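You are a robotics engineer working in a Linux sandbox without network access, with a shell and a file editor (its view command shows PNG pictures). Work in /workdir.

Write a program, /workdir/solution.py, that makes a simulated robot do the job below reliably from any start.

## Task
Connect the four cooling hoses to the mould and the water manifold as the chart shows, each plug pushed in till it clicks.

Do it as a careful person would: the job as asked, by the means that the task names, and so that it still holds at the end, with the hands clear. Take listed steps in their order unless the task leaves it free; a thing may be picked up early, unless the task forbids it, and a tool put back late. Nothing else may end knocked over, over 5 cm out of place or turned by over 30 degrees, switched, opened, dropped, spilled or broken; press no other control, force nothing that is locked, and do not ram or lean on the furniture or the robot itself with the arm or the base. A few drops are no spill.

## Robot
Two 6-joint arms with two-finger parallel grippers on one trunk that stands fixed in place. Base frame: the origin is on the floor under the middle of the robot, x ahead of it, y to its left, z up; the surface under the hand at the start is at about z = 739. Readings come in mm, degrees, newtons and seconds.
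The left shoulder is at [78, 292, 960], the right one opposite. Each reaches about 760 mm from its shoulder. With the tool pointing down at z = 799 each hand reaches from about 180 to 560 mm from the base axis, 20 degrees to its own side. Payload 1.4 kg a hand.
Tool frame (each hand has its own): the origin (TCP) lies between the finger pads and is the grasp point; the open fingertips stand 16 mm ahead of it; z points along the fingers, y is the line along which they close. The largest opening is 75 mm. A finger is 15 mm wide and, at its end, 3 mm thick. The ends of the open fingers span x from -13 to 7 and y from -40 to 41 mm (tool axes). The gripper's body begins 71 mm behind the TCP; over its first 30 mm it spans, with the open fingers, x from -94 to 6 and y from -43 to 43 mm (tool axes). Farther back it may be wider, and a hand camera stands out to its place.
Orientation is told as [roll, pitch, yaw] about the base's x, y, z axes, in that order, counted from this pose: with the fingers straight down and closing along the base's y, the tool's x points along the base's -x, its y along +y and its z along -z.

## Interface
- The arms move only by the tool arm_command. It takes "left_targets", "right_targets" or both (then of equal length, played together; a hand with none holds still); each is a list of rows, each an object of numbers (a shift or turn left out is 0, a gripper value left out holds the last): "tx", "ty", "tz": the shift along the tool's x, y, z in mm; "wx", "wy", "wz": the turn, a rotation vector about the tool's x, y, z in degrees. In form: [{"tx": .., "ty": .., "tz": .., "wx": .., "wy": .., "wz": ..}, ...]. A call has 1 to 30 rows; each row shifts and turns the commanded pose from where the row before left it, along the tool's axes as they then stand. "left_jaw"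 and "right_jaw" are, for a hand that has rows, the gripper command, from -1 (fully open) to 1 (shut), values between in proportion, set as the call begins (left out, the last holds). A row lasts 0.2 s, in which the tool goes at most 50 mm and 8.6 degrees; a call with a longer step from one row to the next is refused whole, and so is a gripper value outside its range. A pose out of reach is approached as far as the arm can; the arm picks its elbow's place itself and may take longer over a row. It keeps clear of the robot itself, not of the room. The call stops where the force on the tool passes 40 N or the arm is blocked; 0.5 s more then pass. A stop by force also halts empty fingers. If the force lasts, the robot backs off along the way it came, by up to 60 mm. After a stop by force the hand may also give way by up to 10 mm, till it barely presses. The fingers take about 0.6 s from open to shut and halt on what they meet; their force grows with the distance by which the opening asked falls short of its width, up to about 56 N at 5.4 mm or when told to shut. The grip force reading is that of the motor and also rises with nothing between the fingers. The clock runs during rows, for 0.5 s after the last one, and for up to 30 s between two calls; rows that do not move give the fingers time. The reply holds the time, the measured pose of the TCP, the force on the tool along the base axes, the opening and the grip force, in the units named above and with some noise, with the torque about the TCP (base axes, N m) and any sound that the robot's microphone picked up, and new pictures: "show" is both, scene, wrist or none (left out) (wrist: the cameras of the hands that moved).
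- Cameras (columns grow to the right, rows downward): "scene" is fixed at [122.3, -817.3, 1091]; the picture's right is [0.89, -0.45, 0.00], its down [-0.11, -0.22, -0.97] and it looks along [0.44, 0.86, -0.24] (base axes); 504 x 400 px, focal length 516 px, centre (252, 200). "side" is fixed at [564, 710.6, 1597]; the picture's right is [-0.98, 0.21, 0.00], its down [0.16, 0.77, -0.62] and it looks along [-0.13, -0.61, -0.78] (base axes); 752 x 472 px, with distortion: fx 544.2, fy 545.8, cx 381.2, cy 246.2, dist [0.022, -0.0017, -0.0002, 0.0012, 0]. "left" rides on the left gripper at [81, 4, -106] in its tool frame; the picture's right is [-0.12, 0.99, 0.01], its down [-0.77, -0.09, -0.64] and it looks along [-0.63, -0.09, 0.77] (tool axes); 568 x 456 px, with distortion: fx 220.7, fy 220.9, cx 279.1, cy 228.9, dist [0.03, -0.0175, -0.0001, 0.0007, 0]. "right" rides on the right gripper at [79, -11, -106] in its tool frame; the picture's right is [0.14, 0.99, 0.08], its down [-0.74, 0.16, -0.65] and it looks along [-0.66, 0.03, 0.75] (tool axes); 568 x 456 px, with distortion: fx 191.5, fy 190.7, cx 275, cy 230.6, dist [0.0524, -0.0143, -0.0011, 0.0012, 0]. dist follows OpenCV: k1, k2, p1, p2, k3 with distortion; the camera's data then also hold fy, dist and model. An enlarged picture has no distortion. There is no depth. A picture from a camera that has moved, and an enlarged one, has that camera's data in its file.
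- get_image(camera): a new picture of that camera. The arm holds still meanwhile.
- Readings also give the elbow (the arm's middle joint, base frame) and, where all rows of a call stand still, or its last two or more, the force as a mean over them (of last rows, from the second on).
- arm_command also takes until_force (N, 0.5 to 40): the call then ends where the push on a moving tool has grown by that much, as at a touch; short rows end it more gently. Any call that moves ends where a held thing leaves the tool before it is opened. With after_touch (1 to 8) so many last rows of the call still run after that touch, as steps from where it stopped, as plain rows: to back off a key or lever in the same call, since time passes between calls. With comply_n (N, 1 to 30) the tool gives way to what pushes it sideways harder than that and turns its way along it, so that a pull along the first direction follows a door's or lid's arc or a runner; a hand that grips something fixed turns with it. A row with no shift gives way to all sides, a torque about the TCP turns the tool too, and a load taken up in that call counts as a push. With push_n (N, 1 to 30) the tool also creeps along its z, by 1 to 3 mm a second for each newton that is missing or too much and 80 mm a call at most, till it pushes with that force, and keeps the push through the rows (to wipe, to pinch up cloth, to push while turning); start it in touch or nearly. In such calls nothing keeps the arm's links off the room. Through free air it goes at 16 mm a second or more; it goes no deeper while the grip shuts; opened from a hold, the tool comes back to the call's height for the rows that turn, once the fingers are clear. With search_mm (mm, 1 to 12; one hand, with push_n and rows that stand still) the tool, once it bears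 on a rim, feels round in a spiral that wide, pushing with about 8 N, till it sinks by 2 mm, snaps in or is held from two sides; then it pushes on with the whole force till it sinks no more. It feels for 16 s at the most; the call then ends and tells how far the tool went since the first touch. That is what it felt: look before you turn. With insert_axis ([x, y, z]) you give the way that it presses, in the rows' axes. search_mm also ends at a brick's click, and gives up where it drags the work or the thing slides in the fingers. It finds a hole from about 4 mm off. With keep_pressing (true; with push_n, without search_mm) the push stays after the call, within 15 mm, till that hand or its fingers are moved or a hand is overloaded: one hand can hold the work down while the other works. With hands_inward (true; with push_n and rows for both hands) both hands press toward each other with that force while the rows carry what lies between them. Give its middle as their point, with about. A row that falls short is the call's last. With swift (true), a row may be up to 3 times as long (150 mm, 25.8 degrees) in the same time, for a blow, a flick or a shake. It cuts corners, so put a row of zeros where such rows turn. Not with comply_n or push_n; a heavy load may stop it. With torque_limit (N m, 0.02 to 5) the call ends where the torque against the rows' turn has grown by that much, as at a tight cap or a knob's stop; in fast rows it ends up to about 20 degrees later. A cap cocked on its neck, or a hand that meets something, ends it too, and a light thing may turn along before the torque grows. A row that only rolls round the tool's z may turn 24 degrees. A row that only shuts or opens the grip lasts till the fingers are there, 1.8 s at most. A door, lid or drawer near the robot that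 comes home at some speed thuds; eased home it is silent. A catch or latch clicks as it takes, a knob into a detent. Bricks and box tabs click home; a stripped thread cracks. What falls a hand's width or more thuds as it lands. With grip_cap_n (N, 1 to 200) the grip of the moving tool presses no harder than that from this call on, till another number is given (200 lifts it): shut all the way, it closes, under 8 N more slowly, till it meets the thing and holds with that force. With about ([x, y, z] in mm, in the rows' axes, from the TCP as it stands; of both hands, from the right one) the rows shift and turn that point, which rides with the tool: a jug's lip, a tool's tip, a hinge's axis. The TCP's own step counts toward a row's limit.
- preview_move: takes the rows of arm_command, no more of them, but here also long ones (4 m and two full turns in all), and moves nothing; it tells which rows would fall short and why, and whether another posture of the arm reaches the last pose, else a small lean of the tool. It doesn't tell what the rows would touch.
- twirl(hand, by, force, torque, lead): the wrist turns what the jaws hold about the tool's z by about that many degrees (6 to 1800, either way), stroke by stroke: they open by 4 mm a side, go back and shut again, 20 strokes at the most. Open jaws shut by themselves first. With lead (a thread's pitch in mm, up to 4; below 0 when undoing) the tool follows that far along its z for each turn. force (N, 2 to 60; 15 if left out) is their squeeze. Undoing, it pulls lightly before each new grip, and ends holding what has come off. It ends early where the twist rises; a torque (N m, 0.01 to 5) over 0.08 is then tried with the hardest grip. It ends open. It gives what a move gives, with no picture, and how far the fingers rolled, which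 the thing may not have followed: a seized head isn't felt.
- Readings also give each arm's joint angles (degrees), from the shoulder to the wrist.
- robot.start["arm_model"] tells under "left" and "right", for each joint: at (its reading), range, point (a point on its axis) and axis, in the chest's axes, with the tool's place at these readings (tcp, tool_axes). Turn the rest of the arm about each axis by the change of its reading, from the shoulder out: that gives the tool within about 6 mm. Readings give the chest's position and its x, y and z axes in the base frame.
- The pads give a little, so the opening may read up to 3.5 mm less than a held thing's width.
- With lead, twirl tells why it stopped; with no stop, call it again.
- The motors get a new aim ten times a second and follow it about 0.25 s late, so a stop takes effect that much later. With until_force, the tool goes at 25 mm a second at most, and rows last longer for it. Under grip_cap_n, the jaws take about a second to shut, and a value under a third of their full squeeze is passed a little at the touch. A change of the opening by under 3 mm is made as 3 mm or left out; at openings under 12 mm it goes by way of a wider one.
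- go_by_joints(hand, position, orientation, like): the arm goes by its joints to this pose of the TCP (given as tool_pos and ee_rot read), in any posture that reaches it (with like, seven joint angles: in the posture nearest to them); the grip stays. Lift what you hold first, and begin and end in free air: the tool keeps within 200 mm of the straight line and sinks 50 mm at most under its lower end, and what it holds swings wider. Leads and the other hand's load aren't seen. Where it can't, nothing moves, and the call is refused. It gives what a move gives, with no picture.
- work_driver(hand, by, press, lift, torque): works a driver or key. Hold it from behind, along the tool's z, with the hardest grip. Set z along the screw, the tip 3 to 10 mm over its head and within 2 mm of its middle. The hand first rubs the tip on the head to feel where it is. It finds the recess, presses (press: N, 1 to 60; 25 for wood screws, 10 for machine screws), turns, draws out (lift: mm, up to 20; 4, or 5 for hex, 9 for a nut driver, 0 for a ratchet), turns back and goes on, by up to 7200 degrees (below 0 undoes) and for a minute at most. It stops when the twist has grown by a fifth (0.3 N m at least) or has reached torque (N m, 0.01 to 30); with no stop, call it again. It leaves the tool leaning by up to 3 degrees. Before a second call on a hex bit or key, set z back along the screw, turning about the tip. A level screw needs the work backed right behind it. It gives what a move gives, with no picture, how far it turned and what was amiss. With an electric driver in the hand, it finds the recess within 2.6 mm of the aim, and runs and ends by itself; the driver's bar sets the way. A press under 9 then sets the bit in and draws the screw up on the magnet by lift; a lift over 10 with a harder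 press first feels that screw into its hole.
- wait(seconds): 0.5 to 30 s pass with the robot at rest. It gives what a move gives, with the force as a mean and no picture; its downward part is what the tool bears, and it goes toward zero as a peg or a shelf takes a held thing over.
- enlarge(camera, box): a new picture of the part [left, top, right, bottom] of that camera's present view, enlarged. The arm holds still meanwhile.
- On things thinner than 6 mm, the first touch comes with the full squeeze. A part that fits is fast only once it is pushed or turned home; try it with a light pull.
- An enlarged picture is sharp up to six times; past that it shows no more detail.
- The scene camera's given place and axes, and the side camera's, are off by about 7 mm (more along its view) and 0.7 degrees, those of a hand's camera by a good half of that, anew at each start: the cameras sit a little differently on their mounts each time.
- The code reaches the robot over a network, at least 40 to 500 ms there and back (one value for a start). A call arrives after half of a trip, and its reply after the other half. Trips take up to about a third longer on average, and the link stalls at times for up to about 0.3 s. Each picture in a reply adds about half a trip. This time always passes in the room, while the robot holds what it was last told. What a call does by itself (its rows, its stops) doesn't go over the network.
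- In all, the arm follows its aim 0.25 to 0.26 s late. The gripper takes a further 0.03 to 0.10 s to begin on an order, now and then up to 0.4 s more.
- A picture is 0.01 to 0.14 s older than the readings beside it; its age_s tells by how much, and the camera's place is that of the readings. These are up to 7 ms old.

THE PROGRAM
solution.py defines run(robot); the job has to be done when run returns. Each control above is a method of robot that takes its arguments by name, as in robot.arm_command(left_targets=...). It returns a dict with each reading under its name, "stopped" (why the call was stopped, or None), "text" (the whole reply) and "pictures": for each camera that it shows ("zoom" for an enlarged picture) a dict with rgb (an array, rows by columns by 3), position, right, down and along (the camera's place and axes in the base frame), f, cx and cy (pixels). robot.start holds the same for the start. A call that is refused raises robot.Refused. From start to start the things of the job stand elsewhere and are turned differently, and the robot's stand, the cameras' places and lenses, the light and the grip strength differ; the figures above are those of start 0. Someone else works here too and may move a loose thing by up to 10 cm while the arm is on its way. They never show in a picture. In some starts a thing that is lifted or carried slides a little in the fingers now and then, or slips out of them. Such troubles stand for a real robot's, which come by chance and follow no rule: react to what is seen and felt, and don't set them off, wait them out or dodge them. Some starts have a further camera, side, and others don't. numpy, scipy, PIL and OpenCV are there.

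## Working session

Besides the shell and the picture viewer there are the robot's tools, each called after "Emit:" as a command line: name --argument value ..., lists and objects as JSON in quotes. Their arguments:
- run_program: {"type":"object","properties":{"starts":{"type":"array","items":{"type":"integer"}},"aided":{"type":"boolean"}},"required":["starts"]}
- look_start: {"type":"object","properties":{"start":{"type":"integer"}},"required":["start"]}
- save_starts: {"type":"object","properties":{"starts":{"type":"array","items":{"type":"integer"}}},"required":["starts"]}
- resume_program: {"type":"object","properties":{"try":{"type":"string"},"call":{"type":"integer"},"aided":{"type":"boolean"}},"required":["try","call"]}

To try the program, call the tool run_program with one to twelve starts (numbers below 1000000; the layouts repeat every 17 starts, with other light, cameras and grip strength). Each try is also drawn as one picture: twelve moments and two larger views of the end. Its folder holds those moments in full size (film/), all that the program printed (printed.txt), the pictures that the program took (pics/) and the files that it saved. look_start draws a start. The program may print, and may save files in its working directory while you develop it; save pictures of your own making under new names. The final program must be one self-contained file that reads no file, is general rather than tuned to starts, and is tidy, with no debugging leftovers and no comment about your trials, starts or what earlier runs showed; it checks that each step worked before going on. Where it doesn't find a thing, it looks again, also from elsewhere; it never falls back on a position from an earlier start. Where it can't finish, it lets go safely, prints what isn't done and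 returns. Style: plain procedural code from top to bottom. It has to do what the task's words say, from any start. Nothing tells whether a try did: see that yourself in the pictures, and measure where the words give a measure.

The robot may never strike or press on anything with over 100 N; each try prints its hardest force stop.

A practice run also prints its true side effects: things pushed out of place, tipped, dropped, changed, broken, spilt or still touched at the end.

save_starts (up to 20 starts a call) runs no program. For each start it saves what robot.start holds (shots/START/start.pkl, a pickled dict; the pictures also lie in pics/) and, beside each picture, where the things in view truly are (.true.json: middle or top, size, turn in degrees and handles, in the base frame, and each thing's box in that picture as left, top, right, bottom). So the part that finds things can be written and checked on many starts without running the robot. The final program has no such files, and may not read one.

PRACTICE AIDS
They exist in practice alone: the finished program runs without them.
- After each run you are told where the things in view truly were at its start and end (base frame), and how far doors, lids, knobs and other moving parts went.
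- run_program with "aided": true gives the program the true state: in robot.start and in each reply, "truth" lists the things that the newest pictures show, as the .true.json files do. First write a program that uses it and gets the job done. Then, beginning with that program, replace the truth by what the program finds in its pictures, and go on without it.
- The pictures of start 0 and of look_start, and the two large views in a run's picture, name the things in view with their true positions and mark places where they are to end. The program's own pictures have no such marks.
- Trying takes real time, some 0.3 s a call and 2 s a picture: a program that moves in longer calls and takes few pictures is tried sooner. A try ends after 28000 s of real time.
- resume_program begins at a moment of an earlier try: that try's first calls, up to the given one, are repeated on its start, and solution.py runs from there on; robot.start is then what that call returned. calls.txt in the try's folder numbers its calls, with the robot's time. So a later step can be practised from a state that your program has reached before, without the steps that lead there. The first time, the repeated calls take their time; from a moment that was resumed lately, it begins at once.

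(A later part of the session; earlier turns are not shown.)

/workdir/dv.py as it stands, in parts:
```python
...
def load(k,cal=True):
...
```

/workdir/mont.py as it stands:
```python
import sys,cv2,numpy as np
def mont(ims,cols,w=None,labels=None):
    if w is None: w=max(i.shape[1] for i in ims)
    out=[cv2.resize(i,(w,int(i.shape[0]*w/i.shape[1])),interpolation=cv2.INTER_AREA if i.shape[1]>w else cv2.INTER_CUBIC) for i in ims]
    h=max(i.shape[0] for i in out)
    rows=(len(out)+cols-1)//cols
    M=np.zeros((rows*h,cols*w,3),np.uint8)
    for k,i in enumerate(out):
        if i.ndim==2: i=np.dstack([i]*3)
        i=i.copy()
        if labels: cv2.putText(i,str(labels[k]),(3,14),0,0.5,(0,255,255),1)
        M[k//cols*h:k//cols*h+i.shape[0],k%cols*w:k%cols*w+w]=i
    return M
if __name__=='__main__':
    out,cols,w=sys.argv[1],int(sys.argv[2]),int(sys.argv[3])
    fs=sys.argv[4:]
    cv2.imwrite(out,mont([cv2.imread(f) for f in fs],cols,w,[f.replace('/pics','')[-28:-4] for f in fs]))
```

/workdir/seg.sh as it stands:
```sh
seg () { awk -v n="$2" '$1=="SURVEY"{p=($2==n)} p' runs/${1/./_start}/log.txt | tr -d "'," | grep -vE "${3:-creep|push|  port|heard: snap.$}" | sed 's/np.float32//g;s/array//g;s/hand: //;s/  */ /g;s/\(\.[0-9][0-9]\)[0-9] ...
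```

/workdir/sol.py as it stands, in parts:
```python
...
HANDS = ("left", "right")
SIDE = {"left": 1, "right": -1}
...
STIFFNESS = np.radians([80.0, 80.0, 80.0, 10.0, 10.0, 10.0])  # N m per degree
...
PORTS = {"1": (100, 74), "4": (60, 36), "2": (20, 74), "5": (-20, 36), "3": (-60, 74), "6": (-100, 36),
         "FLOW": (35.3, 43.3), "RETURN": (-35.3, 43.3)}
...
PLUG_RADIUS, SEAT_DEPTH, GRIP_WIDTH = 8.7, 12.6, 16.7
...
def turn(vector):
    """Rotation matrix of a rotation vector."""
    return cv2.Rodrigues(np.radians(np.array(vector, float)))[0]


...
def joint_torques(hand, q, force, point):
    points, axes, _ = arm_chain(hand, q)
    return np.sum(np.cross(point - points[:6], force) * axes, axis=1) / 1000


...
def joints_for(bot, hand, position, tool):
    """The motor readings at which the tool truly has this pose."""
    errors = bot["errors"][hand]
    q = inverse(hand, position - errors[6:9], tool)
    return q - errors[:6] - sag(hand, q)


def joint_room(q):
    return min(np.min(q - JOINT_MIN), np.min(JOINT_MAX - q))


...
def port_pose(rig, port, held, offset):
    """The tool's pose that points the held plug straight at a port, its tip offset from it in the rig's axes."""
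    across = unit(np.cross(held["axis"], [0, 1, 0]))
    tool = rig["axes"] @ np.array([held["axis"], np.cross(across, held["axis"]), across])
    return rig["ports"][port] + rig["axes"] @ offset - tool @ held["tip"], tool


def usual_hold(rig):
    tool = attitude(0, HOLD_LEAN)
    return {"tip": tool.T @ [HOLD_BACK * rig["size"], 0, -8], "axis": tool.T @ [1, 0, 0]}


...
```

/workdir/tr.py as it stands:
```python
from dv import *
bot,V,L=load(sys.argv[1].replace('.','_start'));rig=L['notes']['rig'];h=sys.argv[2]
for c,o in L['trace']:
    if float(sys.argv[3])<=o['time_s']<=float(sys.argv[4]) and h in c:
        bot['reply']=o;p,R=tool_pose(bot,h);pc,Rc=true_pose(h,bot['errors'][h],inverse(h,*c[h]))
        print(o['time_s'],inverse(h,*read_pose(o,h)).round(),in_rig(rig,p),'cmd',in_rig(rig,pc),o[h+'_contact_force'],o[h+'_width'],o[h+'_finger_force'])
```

View /workdir/view/a.png

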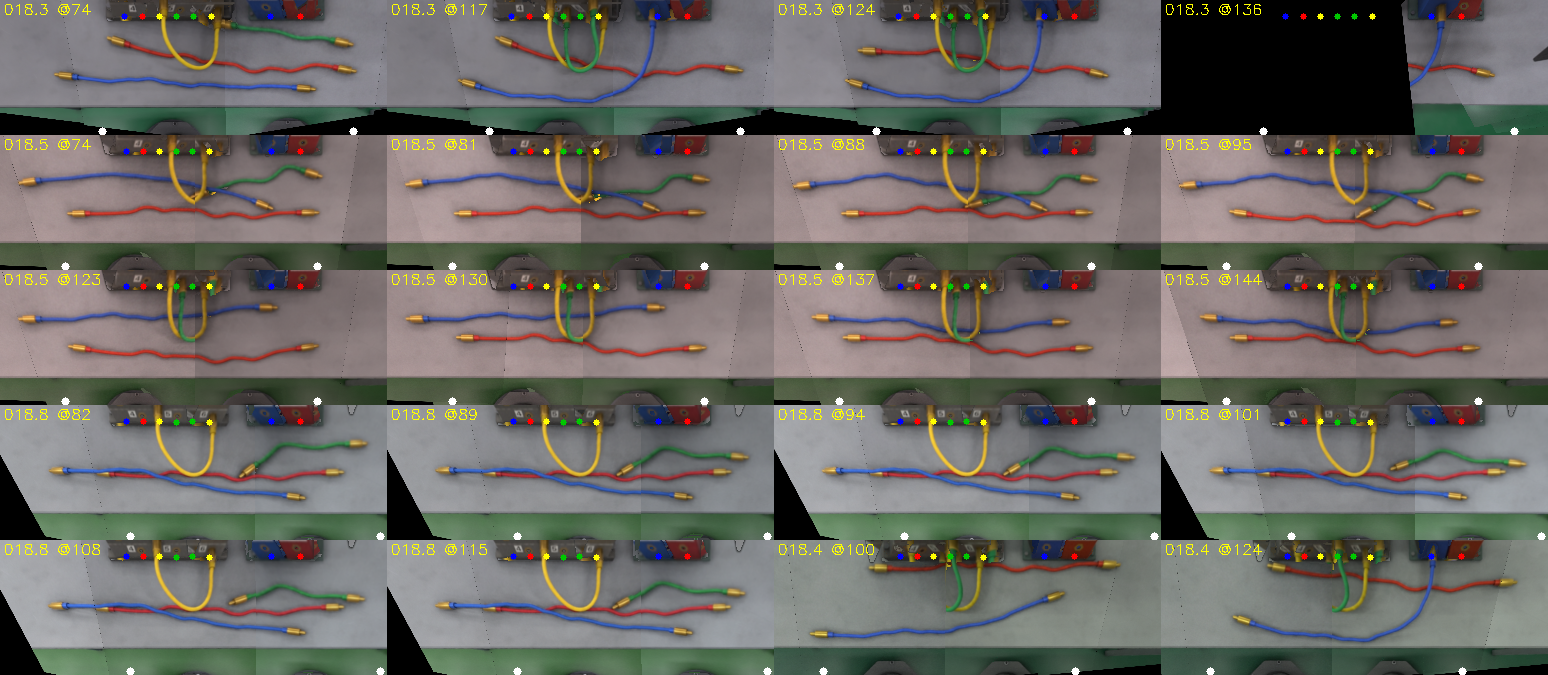

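```bash
cd /workdir && . ./seg.sh; W=150; for n in 74 81 88 130 137 144; do seg 018.5 $n 'creep|above|STEP'; done; for n in 82 94 108; do seg 018.8 $n | grep 'lay at'; done; python3 tr.py 018.3 left 683 700 | cut -c1-110; python3 - <<'E'
from dv import *
_,_,L=load('018_start3')
for c,o in L['trace']:
    if 683<o['time_s']<693: print(o['left_joint angles'])
print([j['range'] for j in L['start']['arm_model']['left']['joints']] if isinstance(L['start']['arm_model']['left'],dict) and 'joints' in L['start']['arm_model']['left'] else str(L['start']['arm_model']['left'])[:300])
import sol
for k in range(17):
    bot,V,L=load(k);rig=pickle.load(open(f'data/r{k}.pkl','rb'));out=''
    for h in HANDS:
        for port in PORTS:
            r='--'
            for roll in (0,15,30,45):
                p,R=port_pose(rig,port,usual_hold(rig),[SEAT_DEPTH+3,0,0]);T=turn(-SIDE[h]*roll*rig['axes'][:,0]);c=rig['ports'][port]
                q=joints_for(bot,h,c+T@(p-c),T@R);pu=q+joint_torques(h,q,28*rig['axes'][:,0],c)/STIFFNESS
                if min(joint_room(q)-8,joint_room(pu))>0: r='%2d'%roll;break
            out+=' '+r
        out+=' |'
    print('%2d'%k,out,rig['origin'][:2].round(),round(rig['yaw']))
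E
```

```text
SURVEY 74 call 186 [(r -145 213 9 88 98) (b -68 331 8 96 97) (r -143 -332 9 -93 95) (b -124 -224 9 -115 92) (g -48 -342 8 -113 86) (b -97 -78 9 108 58
options [(17 3 r False -342) (19 5 r False -342) (38 4 l False 213) (39 4 r False 213) (42 FLOW l False -224) (44 FLOW r False -224)]
 behind 79 [ -57.5 -368.6 7.4] 4.57 0.97 0.97 [0 0 8 28 7 30]
 shut 80 [-0.2 -0.8 -1.5] [ 0.5 1.3 -1.3] 16.5
 lay at [ -60. -343.1 9.7] -92.58 7
SURVEY 81 call 212 [(r -145 214 9 88 98) (b -73 331 8 96 97) (r -143 -331 9 -93 96) (b -129 -223 9 -114 93) (g -61 -342 8 -103 87) (y -110 -62 8 -70 5
options [(27 3 r False -342) (30 5 r False -342) (38 4 l False 214) (39 4 r False 214) (41 FLOW l False -223) (43 FLOW r False -223)]
 behind 86 [ -65.1 -371.1 7.9] 3.53 0.96 0.94 [0 15 0 30 7 30]
 shut 87 [ 0.4 -0.2 -1.6] [ 0.2 -4.5 -1.4] 16.5
 lay at [ -60. -344.5 9.7] -92.58 7
SURVEY 88 call 238 [(r -145 214 9 88 99) (b -77 330 8 95 98) (r -143 -331 8 -93 95) (b -128 -224 9 -115 92) (g -62 -343 9 -103 86) (g -122 -79 8 103 7
options [(7 3 r True -79) (10 5 r True -79) (20 3 r False -79) (22 3 l False -79) (22 5 r False -79) (24 5 l False -79)]
 behind 93 [-130.3 -53.1 8. ] 3.23 0.72 0.81 [0 35.0 0 44.0 7 22]
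 shut 94 [-12. -5. -10.5] [ -6.5 -12.3 -6.3] 0.0
SURVEY 130 call 424 [(r -119 210 9 87 98) (b -74 330 8 88 97) (r -144 -333 9 -91 96) (b -46 -233 9 -94 88) (y -33 -8 9 -7 48) (y -42 65 9 -160 48) (y 
options [(18 FLOW r False -233) (25 FLOW l False -233) (28 RETURN r True -333) (41 RETURN r False -333) (42 RETURN l False -333) (57 4 r True 210)]
 behind 135 [ -46.7 -261.1 7.8] 3.92 1.0 0.97 [0 0 8 28 7 30]
 shut 136 [-0.2 -1.5 -1.9] [ 0.8 1.6 -0.9] 16.5
 lay at [ -80. -274.2 9.7] -82.58 7
SURVEY 137 call 450 [(r -120 210 9 87 98) (b -71 285 8 85 98) (r -144 -332 8 -90 96) (b -82 -276 9 -92 93) (y -79 -12 9 -167 50) (y -32 -7 8 -6 47) (y
options [(16 FLOW r False -276) (17 FLOW l False -276) (28 RETURN r True -332) (41 RETURN r False -332) (43 RETURN l False -332) (57 4 r True 210)]
 behind 142 [ -80.2 -305.5 8. ] 3.72 1.0 0.94 [0 15 0 30 7 30]
 shut 143 [ 0. 1.1 -2.2] [-0.2 -2.6 -1.5] 16.5
 lay at [ -80. -278.6 9.7] -82.58 7
SURVEY 144 call 476 [(r -120 210 9 87 98) (b -71 282 8 83 97) (r -145 -331 9 -91 96) (b -83 -279 9 -92 93)]
options [(25 FLOW l False -279) (28 RETURN r True -331) (28 FLOW r False -279) (41 RETURN r False -331) (41 RETURN l False -331) (57 4 r True 210)]
 lay at [ -80. -427.7 9.7] -83.18 7
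 lay at [-100. -167.2 9.7] 106.82 None
 lay at [ -80. -420.8 9.7] -83.18 7
683.8 [-58.  75.  27.  53.  25.  46.] [-129.4 -359.9   64.7] cmd [-126.5 -356.4   70.8] [-0.6, -0.2, -0.6] 25.
685.2 [-57.  70.  21.  72.  26.  47.] [-145.9 -317.4  135.5] cmd [-142.8 -312.   135.2] [-1.2, 0.9, -1.7] 25.9
687.7 [-52.  63.  28.  75.  18.  25.] [-120.5 -255.6  159.9] cmd [-150.5   63.5  260.1] [-2.3, 2.4, -1.1] 0.0 
691.9 [-52.  63.  28.  75.  18.  25.] [-120.6 -255.7  159.9] cmd [-205.5  297.5  268.3] [-1.6, 2.4, -1.3] 0.0 
698.4 [-52.  63.  28.  75.  18.  25.] [-120.6 -255.7  159.9] cmd [-205.5  297.5  268.3] [-2.0, 0.3, -1.7] 0.0 
[58.4, 87.5, 0.0, 1.5, 65.3, 64.8, -45.5]
[57.2, 74.0, 0.0, 11.7, 76.7, 64.0, -47.1]
[51.9, 76.0, 0.0, 0.7, 89.1, 72.3, -24.8]
[51.9, 76.0, 0.0, 0.7, 89.1, 72.3, -24.8]
{'at': [27.67, 10.61, 0.0, 84.52, 84.82, 90.04, 27.74], 'range': [[-148.0, 173.0], [-88.0, 118.0], [0.0, 0.0], [2.0, 175.0], [-88.0, 88.0], [2.0, 178.0], [-118.0, 118.0]], 'point': [[60.0, 300.0, -40.9], [77.7, 290.7, 0.0], [77.7, 290.7, 0.0], [120.7, 268.1, 259.5], [341.6, 152.3, 297.4], [376.7, 13
 0   0  0  0  0  0  0  0 15 | 30 15 15  0  0  0  0  0 | [486. 115.] -4
 1   0  0  0  0  0  0  0 15 | 30 15 15  0  0  0  0  0 | [491. 118.] -1
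 2   0  0  0  0  0  0  0 15 | 45 30 15  0  0  0  0  0 | [481. 169.] 5
 3   0  0  0  0  0  0  0 15 | 30 15 15  0  0  0  0  0 | [480. 132.] -3
 4   0  0  0  0  0  0 30 45 |  0  0  0  0  0  0  0  0 | [486.  12.] -1
 5   0  0  0  0  0  0 30 45 | 15  0  0  0  0  0  0  0 | [508.  46.] -3
 6   0  0  0  0 15 15 -- -- |  0  0  0  0  0  0  0  0 | [505. -87.] -8
 7   0  0  0  0  0  0 30 45 | 15  0  0  0  0  0  0  0 | [507.  70.] 3
 8   0  0  0  0  0  0  0 15 | -- -- 45 45 30 15  0  0 | [535. 242.] 7
 9   0  0  0  0  0  0 30 -- |  0  0  0  0  0  0  0  0 | [497.  21.] 1
10   0  0  0  0  0  0  0 15 | -- 45 30 15 15  0  0  0 | [533. 187.] 3
11   0  0  0  0  0  0  0 15 | 45 30 30 15  0  0  0  0 | [521. 162.] 0
12   0  0  0  0  0  0 15 45 | 15  0  0  0  0  0  0  0 | [503.  45.] -2
13   0  0  0  0  0  0  0 30 | 15  0  0  0  0  0  0  0 | [466.  97.] 0
14   0  0  0  0  0  0  0 15 | 30 15 15  0  0  0  0  0 | [477. 154.] 4
15   0  0  0  0  0  0  0 15 | 30 30 15  0  0  0  0  0 | [488. 148.] 3
16   0  0  0  0  0  0 15 30 | 15  0  0  0  0  0  0  0 | [473.  62.] -3
```

```bash
cd /workdir && wc -l src/*.py && cat src/a_head.py src/b_kin.py
```

```text
   63 src/a_head.py
  271 src/b_kin.py
  122 src/c_cal.py
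  159 src/d_rig.py
  182 src/e_plug.py
  231 src/f_plan.py
  307 src/g_act.py
  117 src/z_run.py
 1452 total
"""Plug four cooling hoses into a mould and its manifold as the chart behind them shows.

Lengths are in mm, angles in degrees, forces in N.  A pose is (position, rotation matrix).
"bot" holds the robot and what is known of it, "rig" the mould and manifold.
"""
import itertools

import cv2
import numpy as np
from scipy import ndimage, sparse
from scipy.optimize import least_squares

HANDS = ("left", "right")
SIDE = {"left": 1, "right": -1}
UP = np.array([0.0, 0.0, 1.0])

# The arms: link lengths, joint ranges and how the joints give under torque.
SHOULDER = np.array([60.0, 300.0, 960.0])
UPPER_ARM, FOREARM, WRIST = 264.4, np.array([-59.9, 0.0, 245.1]), 74.3
TOOL = np.array([43.9, 0.0, 166.2])
JOINT_MIN = np.array([-145.0, -85.0, 22.0, -88.0, -88.0, -118.0])
JOINT_MAX = np.array([145.0, 115.0, 174.0, 88.0, 88.0, 118.0])
STIFFNESS = np.radians([80.0, 80.0, 80.0, 10.0, 10.0, 10.0])  # N m per degree
FLEX = np.array([0.045, 0.045, 0.04, 0.22, 0.22, 0.22])  # degrees per N m, unseen by the motors
PLAY = np.array([0.07, 0.07, 0.07, 0.17, 0.19, 0.17])  # degrees, unseen by the motors
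ERROR_SPREAD = np.repeat([2.0, 2.0, 2.0, 4.0, 0.4], 3)  # joint zeros, arm shift, camera shift, camera turn
JOINT_NOISE = np.array([0.06, 0.03, 0.03, 0.06, 0.06, 0.06])
FINGERTIP = np.array([6.75, 0.0, 13.7])  # the corner of the shut fingers that the hand's camera sees

# The ports in the order in which the chart draws them from left to right: (to the left, above the table).
PORTS = {"1": (100, 74), "4": (60, 36), "2": (20, 74), "5": (-20, 36), "3": (-60, 74), "6": (-100, 36),
         "FLOW": (35.3, 43.3), "RETURN": (-35.3, 43.3)}
MANIFOLD = -280.0  # the manifold's middle, to the left of the mould's
CHART_DOTS = np.float32([[0, 0], [40, 60], [80, 0], [120, 60], [160, 0], [200, 60], [282, 60], [346, 60]])
HUES = {"green": (137, 35), "yellow": (48, 25), "red": (0, 23), "blue": (224, 35)}  # middle, half width
# Blocks of the mould and the manifold in the rig's axes: (shift to the left, low corner, high corner).
BLOCKS = [(0, (0, -125, -50), (130, 125, 96)), (0, (-4, -144, -50), (134, 144, 14)), (0, (-4, -144, 96), (134, 144, 110)),
          (0, (12, -135, 96), (120, 135, 120)), (MANIFOLD, (0, -68, -50), (120, 68, 92)),
          (MANIFOLD, (-4, -92, -50), (60, 92, 6))]
BENCH = (-215, -720, -110), (170, 640, -8)  # its top is taken lower than it is, since the fingers may touch it
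EDGE = BENCH[0][0]
TRUNK = (-300, -500, 700), (166, 500, 852)  # the plate that carries the arms, in the base frame

# Points on a plug's outline: (distance behind its tip, radius, angle round the rim from the side toward the tip).
SLEEVE = [(back, 6.3, 0) for back in (45, 48, 50, 52, 53)] + [(54.1, 6.3, angle) for angle in (-10, -20, -30, -38)]
BARREL = [(back, 8.7, 0) for back in range(15, 41, 3)] + [(12.6, 8.7, angle) for angle in (35, 42, 49)]
NIPPLE = [(back, 3.9, 0) for back in (3, 4.5, 6, 7.5, 9)] + [(0, 2.9, angle) for angle in (55, 70, 85)]
HALF_OUTLINE = np.array(SLEEVE + BARREL + NIPPLE, float)
OUTLINE = np.vstack([HALF_OUTLINE, HALF_OUTLINE * [1, 1, -1] + [0, 0, 180]])
ON_SLEEVE = OUTLINE[:, 0] > 44
PLUG_RADIUS, SEAT_DEPTH, GRIP_WIDTH = 8.7, 12.6, 16.7
SHORT_HOSE = 295.0  # from behind one plug to the tip of the other

# A plug is held at the back of its barrel, with the hand leaning back so that it clears the mould's top plate.
HOLD_BACK, HOLD_LEAN = 44.0, 35.0
# The two grasps by which one hand passes a plug to the other.
FROM_THE_FRONT = {"yaw": 180, "lean": 70, "back": 8, "above": 0, "opening": 45}
FROM_BEHIND = {"yaw": 0, "lean": HOLD_LEAN, "back": 46, "above": 7, "opening": 40}
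PARKED = (290, 440, 1000, 0, 10)
WIDE, NARROW = (-1.2, -0.96, 1.2, 0.96), (-0.7, -0.7, 0.7, 0.4)
STANCES = [(400, 250, 1000, -20, 25), (330, 330, 900, -80, 30), (400, 420, 900, -45, 30), (300, 400, 880, -10, 35),
           (380, 300, 900, 45, 30), (380, 200, 900, 85, 30), (400, 130, 900, 15, 38), (370, 130, 890, -55, 52),
           (300, 130, 870, -30, 25), (290, 250, 850, 0, 38), (360, 110, 930, 0, 20), (380, 160, 1080, -5, 65)]


# ---------------------------------------------------------------- geometry and kinematics

def unit(v):
    return v / np.linalg.norm(v, axis=-1, keepdims=True)


def turn(vector):
    """Rotation matrix of a rotation vector."""
    return cv2.Rodrigues(np.radians(np.array(vector, float)))[0]


def turn_vector(matrix):
    axis = (matrix - matrix.T)[[2, 0, 1], [1, 2, 0]] / 2
    sine = np.linalg.norm(axis)
    return axis * np.degrees(np.arctan2(sine, (np.trace(matrix) - 1) / 2)) / max(sine, 1e-12)


def heading(v):
    return np.degrees(np.arctan2(v[1], v[0]))


def wrap(angle):
    return (angle + 180) % 360 - 180


def plug_axes(yaw, pitch, roll=0.0):
    """Axes whose x points toward yaw, raised by pitch."""
    return turn([0, 0, yaw]) @ turn([0, -pitch, 0]) @ turn([roll, 0, 0])


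def axes_along(axis, roll=0.0):
    return plug_axes(heading(axis), np.degrees(np.arcsin(axis[2])), roll)


def attitude(yaw, lean, roll=0.0):
    """Tool axes with the fingers leaning from straight down toward yaw, rolled about that direction."""
    return turn([0, 0, yaw]) @ turn([roll, 0, 0]) @ turn([0, -lean, 0]) @ np.diag([-1.0, 1.0, -1.0])


def arm_chain(hand, q):
    """Points on the six joint axes followed by the TCP, the joint axes, and the tool's axes."""
    base = turn([0, 0, q[0]])
    upper, fore, wrist = (base @ turn([0, angle, 0]) for angle in np.cumsum(q[1:4]))
    tool = wrist @ turn([q[4], 0, 0]) @ turn([0, 0, q[5]])
    links = [SHOULDER * [1, SIDE[hand], 1], 20 * base[:, 0], UPPER_ARM * upper[:, 2], fore @ FOREARM,
             WRIST * wrist[:, 2], np.zeros(3), tool @ TOOL]
    axes = [UP, base[:, 1], base[:, 1], base[:, 1], wrist[:, 0], tool[:, 2]]
    return np.cumsum(links, axis=0), np.array(axes), tool


def forward(hand, q):
    points, _, tool = arm_chain(hand, q)
    return points[-1], tool


def inverse(hand, position, tool):
    """Joint angles for a pose; out of reach the elbow comes out straight, which is outside its range."""
    wrist = position - tool @ TOOL - SHOULDER * [1, SIDE[hand], 1]
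    local = turn([0, 0, -heading(wrist)]) @ tool
    pitch = np.arctan2(local[0, 2], local[2, 2]) % (2 * np.pi)
    out = np.hypot(*wrist[:2]) - 20 - WRIST * np.sin(pitch)
    up = wrist[2] - WRIST * np.cos(pitch)
    a, b = UPPER_ARM, np.linalg.norm(FOREARM)
    bend = np.arccos(np.clip((out ** 2 + up ** 2 - a ** 2 - b ** 2) / (2 * a * b), -1, 1))
    shoulder = np.arctan2(out, up) - np.arctan2(b * np.sin(bend), a + b * np.cos(bend))
    elbow = bend - np.arctan2(FOREARM[0], FOREARM[2])
    return np.degrees([np.radians(heading(wrist)), shoulder, elbow, pitch - shoulder - elbow,
                       -np.arcsin(local[1, 2]), np.arctan2(local[1, 0], local[1, 1])])


def joint_torques(hand, q, force, point):
    points, axes, _ = arm_chain(hand, q)
    return np.sum(np.cross(point - points[:6], force) * axes, axis=1) / 1000


def sag(hand, q, load=0.0):
    """How far the links stand from the motors' readings under their own weight and a load's torques."""
    points, axes, tool = arm_chain(hand, q)
    middles = np.vstack([(points[1:4] + points[2:5]) / 2, points[5] + 70 * tool[:, 2]])
    carried = np.array([13.7, 9.8, 5.9, 8.8]) * (np.arange(6)[:, None] <= [1, 2, 3, 5])
    moment = (carried @ middles - carried.sum(axis=1)[:, None] * points[:6]) / 1000
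    torque = moment[:, 0] * axes[:, 1] - moment[:, 1] * axes[:, 0] + load
    return FLEX * torque + PLAY * np.tanh(torque / 0.15)


def true_pose(hand, errors, q, load=0.0):
    """The tool's pose at motor readings q.  errors: joint zeros, arm shift, camera shift, camera turn."""
    position, tool = forward(hand, q + errors[:6] + sag(hand, q, load))
    return position + errors[6:9], tool


def joints_for(bot, hand, position, tool):
    """The motor readings at which the tool truly has this pose."""
    errors = bot["errors"][hand]
    q = inverse(hand, position - errors[6:9], tool)
    return q - errors[:6] - sag(hand, q)


def joint_room(q):
    return min(np.min(q - JOINT_MIN), np.min(JOINT_MAX - q))


# ---------------------------------------------------------------- moving

def read_pose(reply, hand):
    roll, pitch, yaw = reply[hand + "_ee_rot"]
    tool = turn([0, 0, yaw]) @ turn([0, pitch, 0]) @ attitude(0, 0, roll)
    return np.array(reply[hand + "_tool_pos"], float), tool


def tool_pose(bot, hand, load=0.0):
    return true_pose(hand, bot["errors"][hand], inverse(hand, *read_pose(bot["reply"], hand)), load)


def row_between(start, end):
    step = np.r_[start[1].T @ (end[0] - start[0]), turn_vector(start[1].T @ end[1])]
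    return dict(zip(("tx", "ty", "tz", "wx", "wy", "wz"), step.tolist()))


def poses_through(hand, start, waypoints):
    """Commanded poses through joint waypoints, close enough together for one row each."""
    poses, q = [start], inverse(hand, *start)
    for goal in waypoints:
        for count in itertools.count(1):
            part = poses[-1:] + [forward(hand, q + (goal - q) * (i + 1) / count) for i in range(count)]
            if all(np.linalg.norm(b[0] - a[0]) < 48 and np.linalg.norm(turn_vector(a[1].T @ b[1])) < 8.4
                   for a, b in zip(part, part[1:])):
                break
        poses, q = poses + part[1:], goal
    return poses


def drive(bot, paths, opening=None, rest=0):
    """Play joint waypoints for one or both hands, then rest some rows.  False if the robot stopped short."""
    poses = {hand: poses_through(hand, bot["command"][hand], path) for hand, path in paths.items()}
    length = max(map(len, poses.values())) + rest
    for first in range(0, length - 1, 30):
        arguments = {}
        for hand, own in poses.items():
            part = (own + own[-1:] * length)[first:min(first + 31, length)]
            arguments[hand + "_targets"] = [row_between(a, b) for a, b in zip(part, part[1:])]
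            if opening is not None:
                arguments[hand + "_jaw"] = float(1 - opening / 37.5)
            bot["command"][hand] = part[-1]
        bot["reply"] = bot["robot"].arm_command(**arguments)
        trace(bot, paths)  #D
        if bot["reply"]["stopped"] or "out of reach" in bot["reply"]["text"]:
            for hand in paths:
                bot["command"][hand] = read_pose(bot["reply"], hand)
            return False
    return True


def path_through(bot, hand, goals, step=35.0):
    """Joint waypoints that take the TCP in straight lines through the goal poses."""
    q, path = inverse(hand, *bot["command"][hand]), []
    for goal in goals:
        end = np.clip(joints_for(bot, hand, *goal), JOINT_MIN, JOINT_MAX)
        here, there = forward(hand, q)[0], forward(hand, end)[0]
        count = int(max(np.linalg.norm(there - here) / step, np.abs(end - q).max() / 6.5)) + 1
        for share in np.arange(1, count + 1) / count:
            blend = q + share * (end - q)
            straight = inverse(hand, here + share * (there - here), forward(hand, blend)[1])
            path.append(np.clip(straight, JOINT_MIN, JOINT_MAX))
        q = end
    return path


def move(bot, hand, goals, step=35.0, opening=None, rest=0):
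    return drive(bot, {hand: path_through(bot, hand, goals, step)}, opening, rest)


def creep(bot, hand, goal, point, direction, gaps, tolerance):
    """Near a pose along a direction, halting at the given gaps to steer a point of the tool back onto its line.

    Moving one way only keeps the joints' friction steady.  Returns the lead that the command needs, None if stopped.
    """
    (position, tool), lead = goal, np.zeros(3)
    for i, gap in enumerate([*gaps, *(gaps[-1] - 0.3 * np.arange(1, 7))]):
        if not move(bot, hand, [(position + lead - gap * direction, tool)], step=4 if i else 10):
            return None
        here, axes = tool_pose(bot, hand)
        miss = here - position + (axes - tool) @ point + gap * direction
        dbg("   creep", gap, miss)  #D
        if i + 1 >= len(gaps) and np.linalg.norm(np.cross(miss, direction)) < tolerance:
            break
        ahead = max(miss @ direction, -0.5)
        lead -= 0.7 * np.clip(miss - ahead * direction, -8, 8) * (i > 0)
    return lead


def mirrored(hand, x, y, z, yaw, lean):
    return np.array([x, SIDE[hand] * y, z], float), attitude(SIDE[hand] * yaw, lean)


def move_both(bot, stance, opening=None, rest=0):
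    """Take both hands to mirror images of one stance (x, y, z, yaw, lean) in free air."""
    return drive(bot, {hand: path_through(bot, hand, [mirrored(hand, *stance)]) for hand in HANDS}, opening, rest)


# ---------------------------------------------------------------- pictures

def picture_pose(picture):
    left, _, right = np.linalg.svd(np.array([picture["right"], picture["down"], picture["along"]]).T)
    return np.array(picture["position"], float), left @ right


def wake(robot):
    """Gather what the robot tells of itself at the start."""
    bot = {"robot": robot, "reply": robot.start, "lens": robot.start["pictures"], "command": {}, "mount": {}, "errors": {}}
    for hand in HANDS:
        position, tool = bot["command"][hand] = read_pose(robot.start, hand)
        eye, axes = picture_pose(robot.start["pictures"][hand])
        bot["mount"][hand] = tool.T @ (eye - position), tool.T @ axes
        bot["errors"][hand] = np.zeros(15)
    return bot


def camera_pose(mount, errors, position, tool):
    return position + tool @ (mount[0] + errors[9:12]), tool @ turn(errors[12:15]) @ mount[1]


def place_view(bot, view):
    """Give a view the true poses of its tool and camera, as far as the arm's errors are known."""
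    hand = view["hand"]
    view["tool"] = true_pose(hand, bot["errors"][hand], view["q"])
    view["eye"], view["axes"] = camera_pose(bot["mount"][hand], bot["errors"][hand], *view["tool"])
    return view


def look(bot, hand, window):
    """An undistorted picture by a hand's camera; window is (left, top, right, bottom) in focal lengths."""
    lens = bot["lens"][hand]
    height, width = lens["rgb"].shape[:2]
    box = np.array(window) * lens["f"] + [lens["cx"], lens["cy"]] * 2
    box = np.clip(box, [0, 0, 40, 40], [width - 40, height - 40, width, height])
    picture = bot["robot"].enlarge(camera=hand, box=[int(edge) for edge in box])["pictures"]["zoom"]
    eye, axes = picture_pose(picture)
    tool = axes @ bot["mount"][hand][1].T
    view = {"hand": hand, "rgb": np.asarray(picture["rgb"], np.uint8), "f": picture["f"],
            "centre": np.array([picture["cx"], picture["cy"]]) - 0.5,
            "q": inverse(hand, eye - tool @ bot["mount"][hand][0], tool)}
    keep(bot, view)  #D
    return place_view(bot, view)


def look_at(bot, hand, points, margin=0.0):
    """A picture enlarged to the given points and a margin around them."""
    eye, axes = camera_pose(bot["mount"][hand], bot["errors"][hand], *tool_pose(bot, hand))
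    local = (np.atleast_2d(points) - eye) @ axes
    depth = np.maximum(local[:, 2:], 20)
    return look(bot, hand, np.r_[((local[:, :2] - margin) / depth).min(axis=0),
                                 ((local[:, :2] + margin) / depth).max(axis=0)])


def project(view, points):
    local = (points - view["eye"]) @ view["axes"]
    return local[..., :2] / np.maximum(local[..., 2:], 1) * view["f"] + view["centre"]


def bearings(view, pixels):
    """Unit rays through pixels, in the camera's own axes."""
    flat = (np.reshape(pixels, (-1, 2)) - view["centre"]) / view["f"]
    return unit(np.c_[flat, np.ones(len(flat))])


def sample(image, pixels):
    """Values of an image at a two-dimensional array of pixels; zero outside it."""
    return cv2.remap(image, pixels.astype(np.float32), None, cv2.INTER_LINEAR)
```

```bash
cd /workdir && cat src/f_plan.py
```

```text
# ---------------------------------------------------------------- choosing what to do

def hand_points(bot, hand, pose, opening):
    """Points on the outside of a hand's fingers, body and camera."""
    depths = [-62, -42, -20, 0, 13.7]
    z, share, side = (grid.ravel() for grid in np.meshgrid(np.linspace(-62, 13.7, 14), np.linspace(0, 1, 5), [-1, 1]))
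    front, thickness = np.interp(z, depths, [-85, -50, -33, -17, -6]), np.interp(z, depths, [26, 20, 12, 6, 2.5])
    fingers = np.c_[FINGERTIP[0] + share * (front - FINGERTIP[0]), side * (opening / 2 + thickness), z]
    body = np.mgrid[-94:6:8j, -44:44:7j, -115:-71:4j].reshape(3, -1).T
    camera = bot["mount"][hand][0] + 24 * unit(np.mgrid[-1:1:4j, -1:1:4j, -1:1:4j].reshape(3, -1).T)
    return pose[0] + np.vstack([fingers, body, camera]) @ pose[1].T


def leeway(bot, hand, pose):
    """How many degrees a pose leaves to the joints' ends, or millimetres to the robot's trunk if those are fewer."""
    return min(joint_room(joints_for(bot, hand, *pose)), box_gap(hand_points(bot, hand, pose, 40), *TRUNK).min() - 8)


def grasp_pose(rig, plug, grasp):
    """The tool's pose for a grasp of a plug, and the direction from which it comes."""
    axes = axes_along(plug["axis"], grasp["roll"])
    tool = axes @ attitude(grasp["yaw"], grasp["lean"])
    position = plug["tip"] + axes @ [-grasp["back"] * rig["size"], 0, grasp["above"]]
    corners = np.array([[x, y * (grasp["opening"] / 2 + 2.5), FINGERTIP[2]] for x in (-6, 6.5) for y in (-1, 1)])
    sunk = max(-in_rig(rig, position + corners @ tool.T)[:, 2].min(), 0)
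    return position + axes[:, 2] * sunk, tool, axes[:, 2]


def crowding(plug, opening):
    """How much of the places where the fingers come down beside a plug is taken by hoses or plugs, from 0 to 1."""
    view, axes = plug["view"], axes_along(plug["axis"])
    aside = np.linspace(9, opening / 2 + 4, 8)
    back, left = np.meshgrid(np.arange(-48, -24, 3), np.r_[-aside, aside])
    points = plug["tip"] + np.dstack([back, left, np.full(back.shape, -3)]) @ axes.T
    beside = np.abs(unit(np.cross(points - view["eye"], plug["axis"])) @ (plug["tip"] - view["eye"])) > 10.5
    return np.sum(sample(any_colour(view), project(view, points)) * beside) / (beside.sum() + 1)


def best_grasp(bot, rig, hand, plug, ready, margin=0.0):
    """The cheapest grasp of a lying plug as (cost, grasp); with ready, only such that it can go straight into a port."""
    holds = [(0, HOLD_LEAN, HOLD_BACK)] if ready else [(0, 33, 34), (0, 15, 30), (0, 0, 28), (180, 0, 26), (180, 25, 22)]
    rolls = (0, 8, -8, 16, -16) + (() if ready else (23, -23, 30, -30))
    openings = {width: (30 - width) / 8 + (40 * crowding(plug, width) if "view" in plug else 0) for width in (30, 22)}
    best = (np.inf, None)
    for (yaw, lean, back), roll, opening in itertools.product(holds, rolls, openings):
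        cost = (roll / 10) ** 2 + openings[opening] + yaw / 90
        if cost >= best[0]:
            continue
        grasp = {"yaw": yaw, "lean": lean, "roll": roll, "back": back, "above": 7, "opening": opening}
        position, tool, upward = grasp_pose(rig, plug, grasp)
        room = min(leeway(bot, hand, (position + lift * upward, tool)) for lift in (0, 50))
        if room < 1 + margin:
            continue
        points = hand_points(bot, hand, (position, tool), opening)
        gap = min(clearance(rig, points).min() - margin, box_gap(in_rig(rig, points), *BENCH).min())
        cost += max(5 - gap, 0) * 1.5 + max(10 - room, 0) / 4
        if cost < best[0] and gap > (1 if ready else -8):
            best = (cost, grasp)
    return best


def hose_grip(bot, rig, hand, line):
    """The best grip of a traced hose, or None: far out and facing its end, yet above all that lies on the table.

    The hand can't turn fully toward the robot, so it may stand askew by an angle through which it first bends the hose.
    """
    grips = itertools.product(range(9, len(line) - 2), (0, 15, 30, 40, 50, 60), (20, 30, 40))
    for i, skew, lean in sorted(grips, key=lambda grip: -8 * grip[0] + abs(grip[1] - 15) + grip[2]):
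        axes = turn([0, 0, SIDE[hand] * skew]) @ axes_along(unit(line[i + 2] - line[i - 2]))
        tool = axes @ attitude(0, lean)
        position = line[i] - tool @ [-3, 0, 3]
        if in_rig(rig, line[i])[2] > 18 and min(leeway(bot, hand, (position + lift * UP, tool)) for lift in (0, 60)) > 3:
            return {"position": position, "tool": tool, "lean": lean, "skew": skew, "length": 8 * i}
    return None


def in_free_air(bot, rig, hand, pose):
    points = hand_points(bot, hand, pose, 45)
    return leeway(bot, hand, pose) > 3 and clearance(rig, points).min() > 15 and in_rig(rig, points)[:, 2].min() > 18


def grasp_in_air(bot, rig, hand, plug, grasp):
    """Like grasp_pose, for a plug in the air and with the hand rolled about it as far as need be.  None if none fits."""
    for roll in (0, 15, -15, 30, -30):
        position, tool, upward = grasp_pose(rig, plug, dict(grasp, roll=roll))
        if all(in_free_air(bot, rig, hand, (position + lift * upward, tool)) for lift in (0, 57)):
            return position, tool, upward
    return None


def port_pose(rig, port, held, offset):
    """The tool's pose that points the held plug straight at a port, its tip offset from it in the rig's axes."""
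    across = unit(np.cross(held["axis"], [0, 1, 0]))
    tool = rig["axes"] @ np.array([held["axis"], np.cross(across, held["axis"]), across])
    return rig["ports"][port] + rig["axes"] @ offset - tool @ held["tip"], tool


def usual_hold(rig):
    tool = attitude(0, HOLD_LEAN)
    return {"tip": tool.T @ [HOLD_BACK * rig["size"], 0, -8], "axis": tool.T @ [1, 0, 0]}


def reach_cost(bot, rig, hand, port):
    """How awkward a port is for a hand; infinite unless it can push there with all the force that it may need."""
    q = joints_for(bot, hand, *port_pose(rig, port, usual_hold(rig), [SEAT_DEPTH + 3, 0, 0]))
    pushing = q + joint_torques(hand, q, 28 * rig["axes"][:, 0], rig["ports"][port]) / STIFFNESS
    return abs(q[0]) / 15 if min(joint_room(q) - 8, joint_room(pushing)) > 0 else np.inf


def is_short(rig, ends):
    """Whether the hose between two ports is one of the short ones, which loop back into the mould."""
    return np.linalg.norm(rig["ports"][ends[0]] - rig["ports"][ends[1]]) < 230


def port_left(rig, port):
    return in_rig(rig, rig["ports"][port])[1]


def port_turns(rig, circuit):
    """Each free port's turn in the order in which the hoses least hinder each other.

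    Short hoses come first, one by one, the wider loop before the one within it.  Then the long ones are made fast
    at the manifold, so that neither can push the other off the table.  Inner ports go before outer ones.
    """
    ranks = {}
    for colour, ends in circuit.items():
        for port in set(ends) - set(rig["seated"]):
            if is_short(rig, ends):
                ranks[port] = (colour not in rig["seated"].values(), port_left(rig, ends[1]) - port_left(rig, ends[0]))
            else:
                ranks[port] = (2 + (port == ends[0]), abs(port_left(rig, port) - MANIFOLD / 2))
    return {port: sorted(set(ranks.values())).index(rank) for port, rank in ranks.items()}


def closing_cost(bot, rig, hand, first, second):
    """How awkward it is for a hand to bring the free end of the hose in one port round to another."""
    return reach_cost(bot, rig, hand, second) + 12 * (SIDE[hand] * (port_left(rig, second) - port_left(rig, first)) > 0)


def hose_steps(bot, rig, ends, plugs, turns):
    """The steps that would get one hose on, each with a cost.  Unless ready, a step only lays a plug anew."""
    free, short = [port for port in ends if port in turns], is_short(rig, ends)
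    for plug, port in itertools.product(plugs[:len(free)], free):
        other, (ahead, left, _) = ends[port == ends[0]], in_rig(rig, middle_of(plug))
        step = {"plug": plug, "port": port, "other": other, "short": short, "anchor": None, "least_left": -np.inf}
        cost = 25 * turns[port] + 20 * (1 - plug["scores"][0])
        laying_cost = cost + 15
        if other in rig["seated"]:
            step["anchor"] = anchor_at(rig, other)
        elif short:
            cost += min(closing_cost(bot, rig, hand, port, other) for hand in HANDS) - PORTS[port][1] / 15
            laying_cost = cost + 15
        else:
            mates = [mate for mate in plugs[:2] if mate is not plug]
            if (left > in_rig(rig, middle_of(mates[0]))[1] if mates else plug["axis"][1] > 0) != (port == ends[0]):
                continue
            if port == ends[0]:
                step["least_left"] = port_left(rig, other) + 500
                if ahead < -140 or left < step["least_left"] - 60:
                    laying_cost = 25 * turns[other] - 12
        if step["anchor"] is None and ahead < EDGE + 25:
            laying_cost = -15
        yield cost, dict(step, ready=True)
        if not short or step["anchor"] is None:
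            yield laying_cost, dict(step, ready=False)


def hose_options(bot, rig, ends, plugs, turns):
    """Each hand's ways to get one hose on, with their costs.  A step without a plug fetches a free end by its hose."""
    for (cost, step), hand in itertools.product(hose_steps(bot, rig, ends, plugs, turns), HANDS):
        grasp_cost, grasp = best_grasp(bot, rig, hand, step["plug"], step["ready"], 2.5 * step["ready"])
        cost += grasp_cost + (reach_cost(bot, rig, hand, step["port"]) if step["ready"] else 0)
        yield cost, dict(step, hand=hand, grasp=grasp, place=middle_of(step["plug"]))
    for (other, port), hand in itertools.product((ends, ends[::-1]), HANDS):
        if is_short(rig, ends) and other in rig["seated"] and port in turns:
            anchor = anchor_at(rig, other)
            yield (25 * turns[port] + 5 + closing_cost(bot, rig, hand, other, port),
                   {"plug": None, "port": port, "other": other, "short": True, "anchor": anchor, "ready": True,
                    "hand": hand, "place": anchor})


def choose_step(bot, rig, circuit, plugs, setbacks):
    """The easiest next step, or None.  What has gone wrong before counts as harder."""
    options, turns = [], port_turns(rig, circuit)
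    for colour, ends in circuit.items():
        for cost, step in hose_options(bot, rig, ends, [plug for plug in plugs if plug["colour"] == colour], turns):
            cost += sum(3 + 4 * (setback["hand"] == step["hand"]) + 5 * (setback["ready"] == step["ready"])
                        for setback in setbacks if np.linalg.norm(setback["place"] - step["place"]) < 30)
            options.append((cost, step))
    options = sorted((option for option in options if option[0] < np.inf), key=lambda option: option[0])
    dbg("options", [(round(c), o["port"], o["hand"][0], o["ready"], round(in_rig(rig, o["place"])[1])) for c, o in options[:6]])  #D
    return options[0][1] if options else None


def laying_places(rig, step):
    """Where a plug might be laid, as (cost, middle, axes): well inside the table, with its hose along the edge."""
    plug, anchor = step["plug"], step["anchor"]
    lengthwise = rig["yaw"] + (90 if plug["axis"] @ rig["axes"][:, 1] > 0 else -90)
    for ahead, shift, swing in itertools.product((-60, -80, -100, -120), range(-300, 301, 20), range(-30, 31, 10)):
        left, axes = in_rig(rig, middle_of(plug))[1] + shift, turn([0, 0, lengthwise + swing])
        middle = from_rig(rig, [ahead, left, PLUG_RADIUS + 1])
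        pushed_back = max((middle_of(plug) - middle) @ axes[:, 0], 0)
        if anchor is None:
            safe = -175 < in_rig(rig, middle - 250 * axes[:, 0])[0] < -30
        else:
            safe = np.linalg.norm(middle - anchor) < 480
        if safe and on_bench(rig, middle, 30):
            yield (np.linalg.norm(middle - middle_of(plug)) + 2 * pushed_back + abs(swing)
                   + 3 * max(step["least_left"] - left, 0), middle, axes)


def laying_pose(bot, rig, views, step):
    """The tool's pose for laying a held plug down in a free place from which a hand can take it to its port."""
    places, hand = list(laying_places(rig, step)), step["hand"]
    patch = np.mgrid[-36:24:11j, -25:25:11j, -5:-5:1j].reshape(3, -1).T
    patches = np.array([middle + patch @ axes.T for _, middle, axes in places])
    taken = np.max([sample(any_colour(view) - colour_maps(view)[step["plug"]["colour"]] * 0.7, project(view, patches))
                    for view in views], axis=0)
    taken = np.mean(taken * (np.linalg.norm(np.cross(patches - step["plug"]["tip"], step["plug"]["axis"]), axis=2) > 13), axis=1)
    takers = [taker for taker in HANDS if reach_cost(bot, rig, taker, step["port"]) < np.inf]
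    for margin, i in itertools.product((7, 3, None), np.argsort([place[0] for place in places] + 1000 * taken)):
        laid = {"tip": places[i][1] + 27 * places[i][2][:, 0], "axis": places[i][2][:, 0]}
        position, tool, _ = grasp_pose(rig, laid, dict(step["grasp"], roll=0))
        if (leeway(bot, hand, (position, tool)) > 2
                and clearance(rig, hand_points(bot, hand, (position, tool), 30)).min() > 8
                and (margin is None or any(best_grasp(bot, rig, taker, laid, True, margin)[0] < 3 for taker in takers))):
            dbg("  lay at", in_rig(rig, places[i][1]), heading(laid["axis"]), margin)  #D
            return position, tool
    return grasp_pose(rig, step["plug"], step["grasp"])[:2]
```

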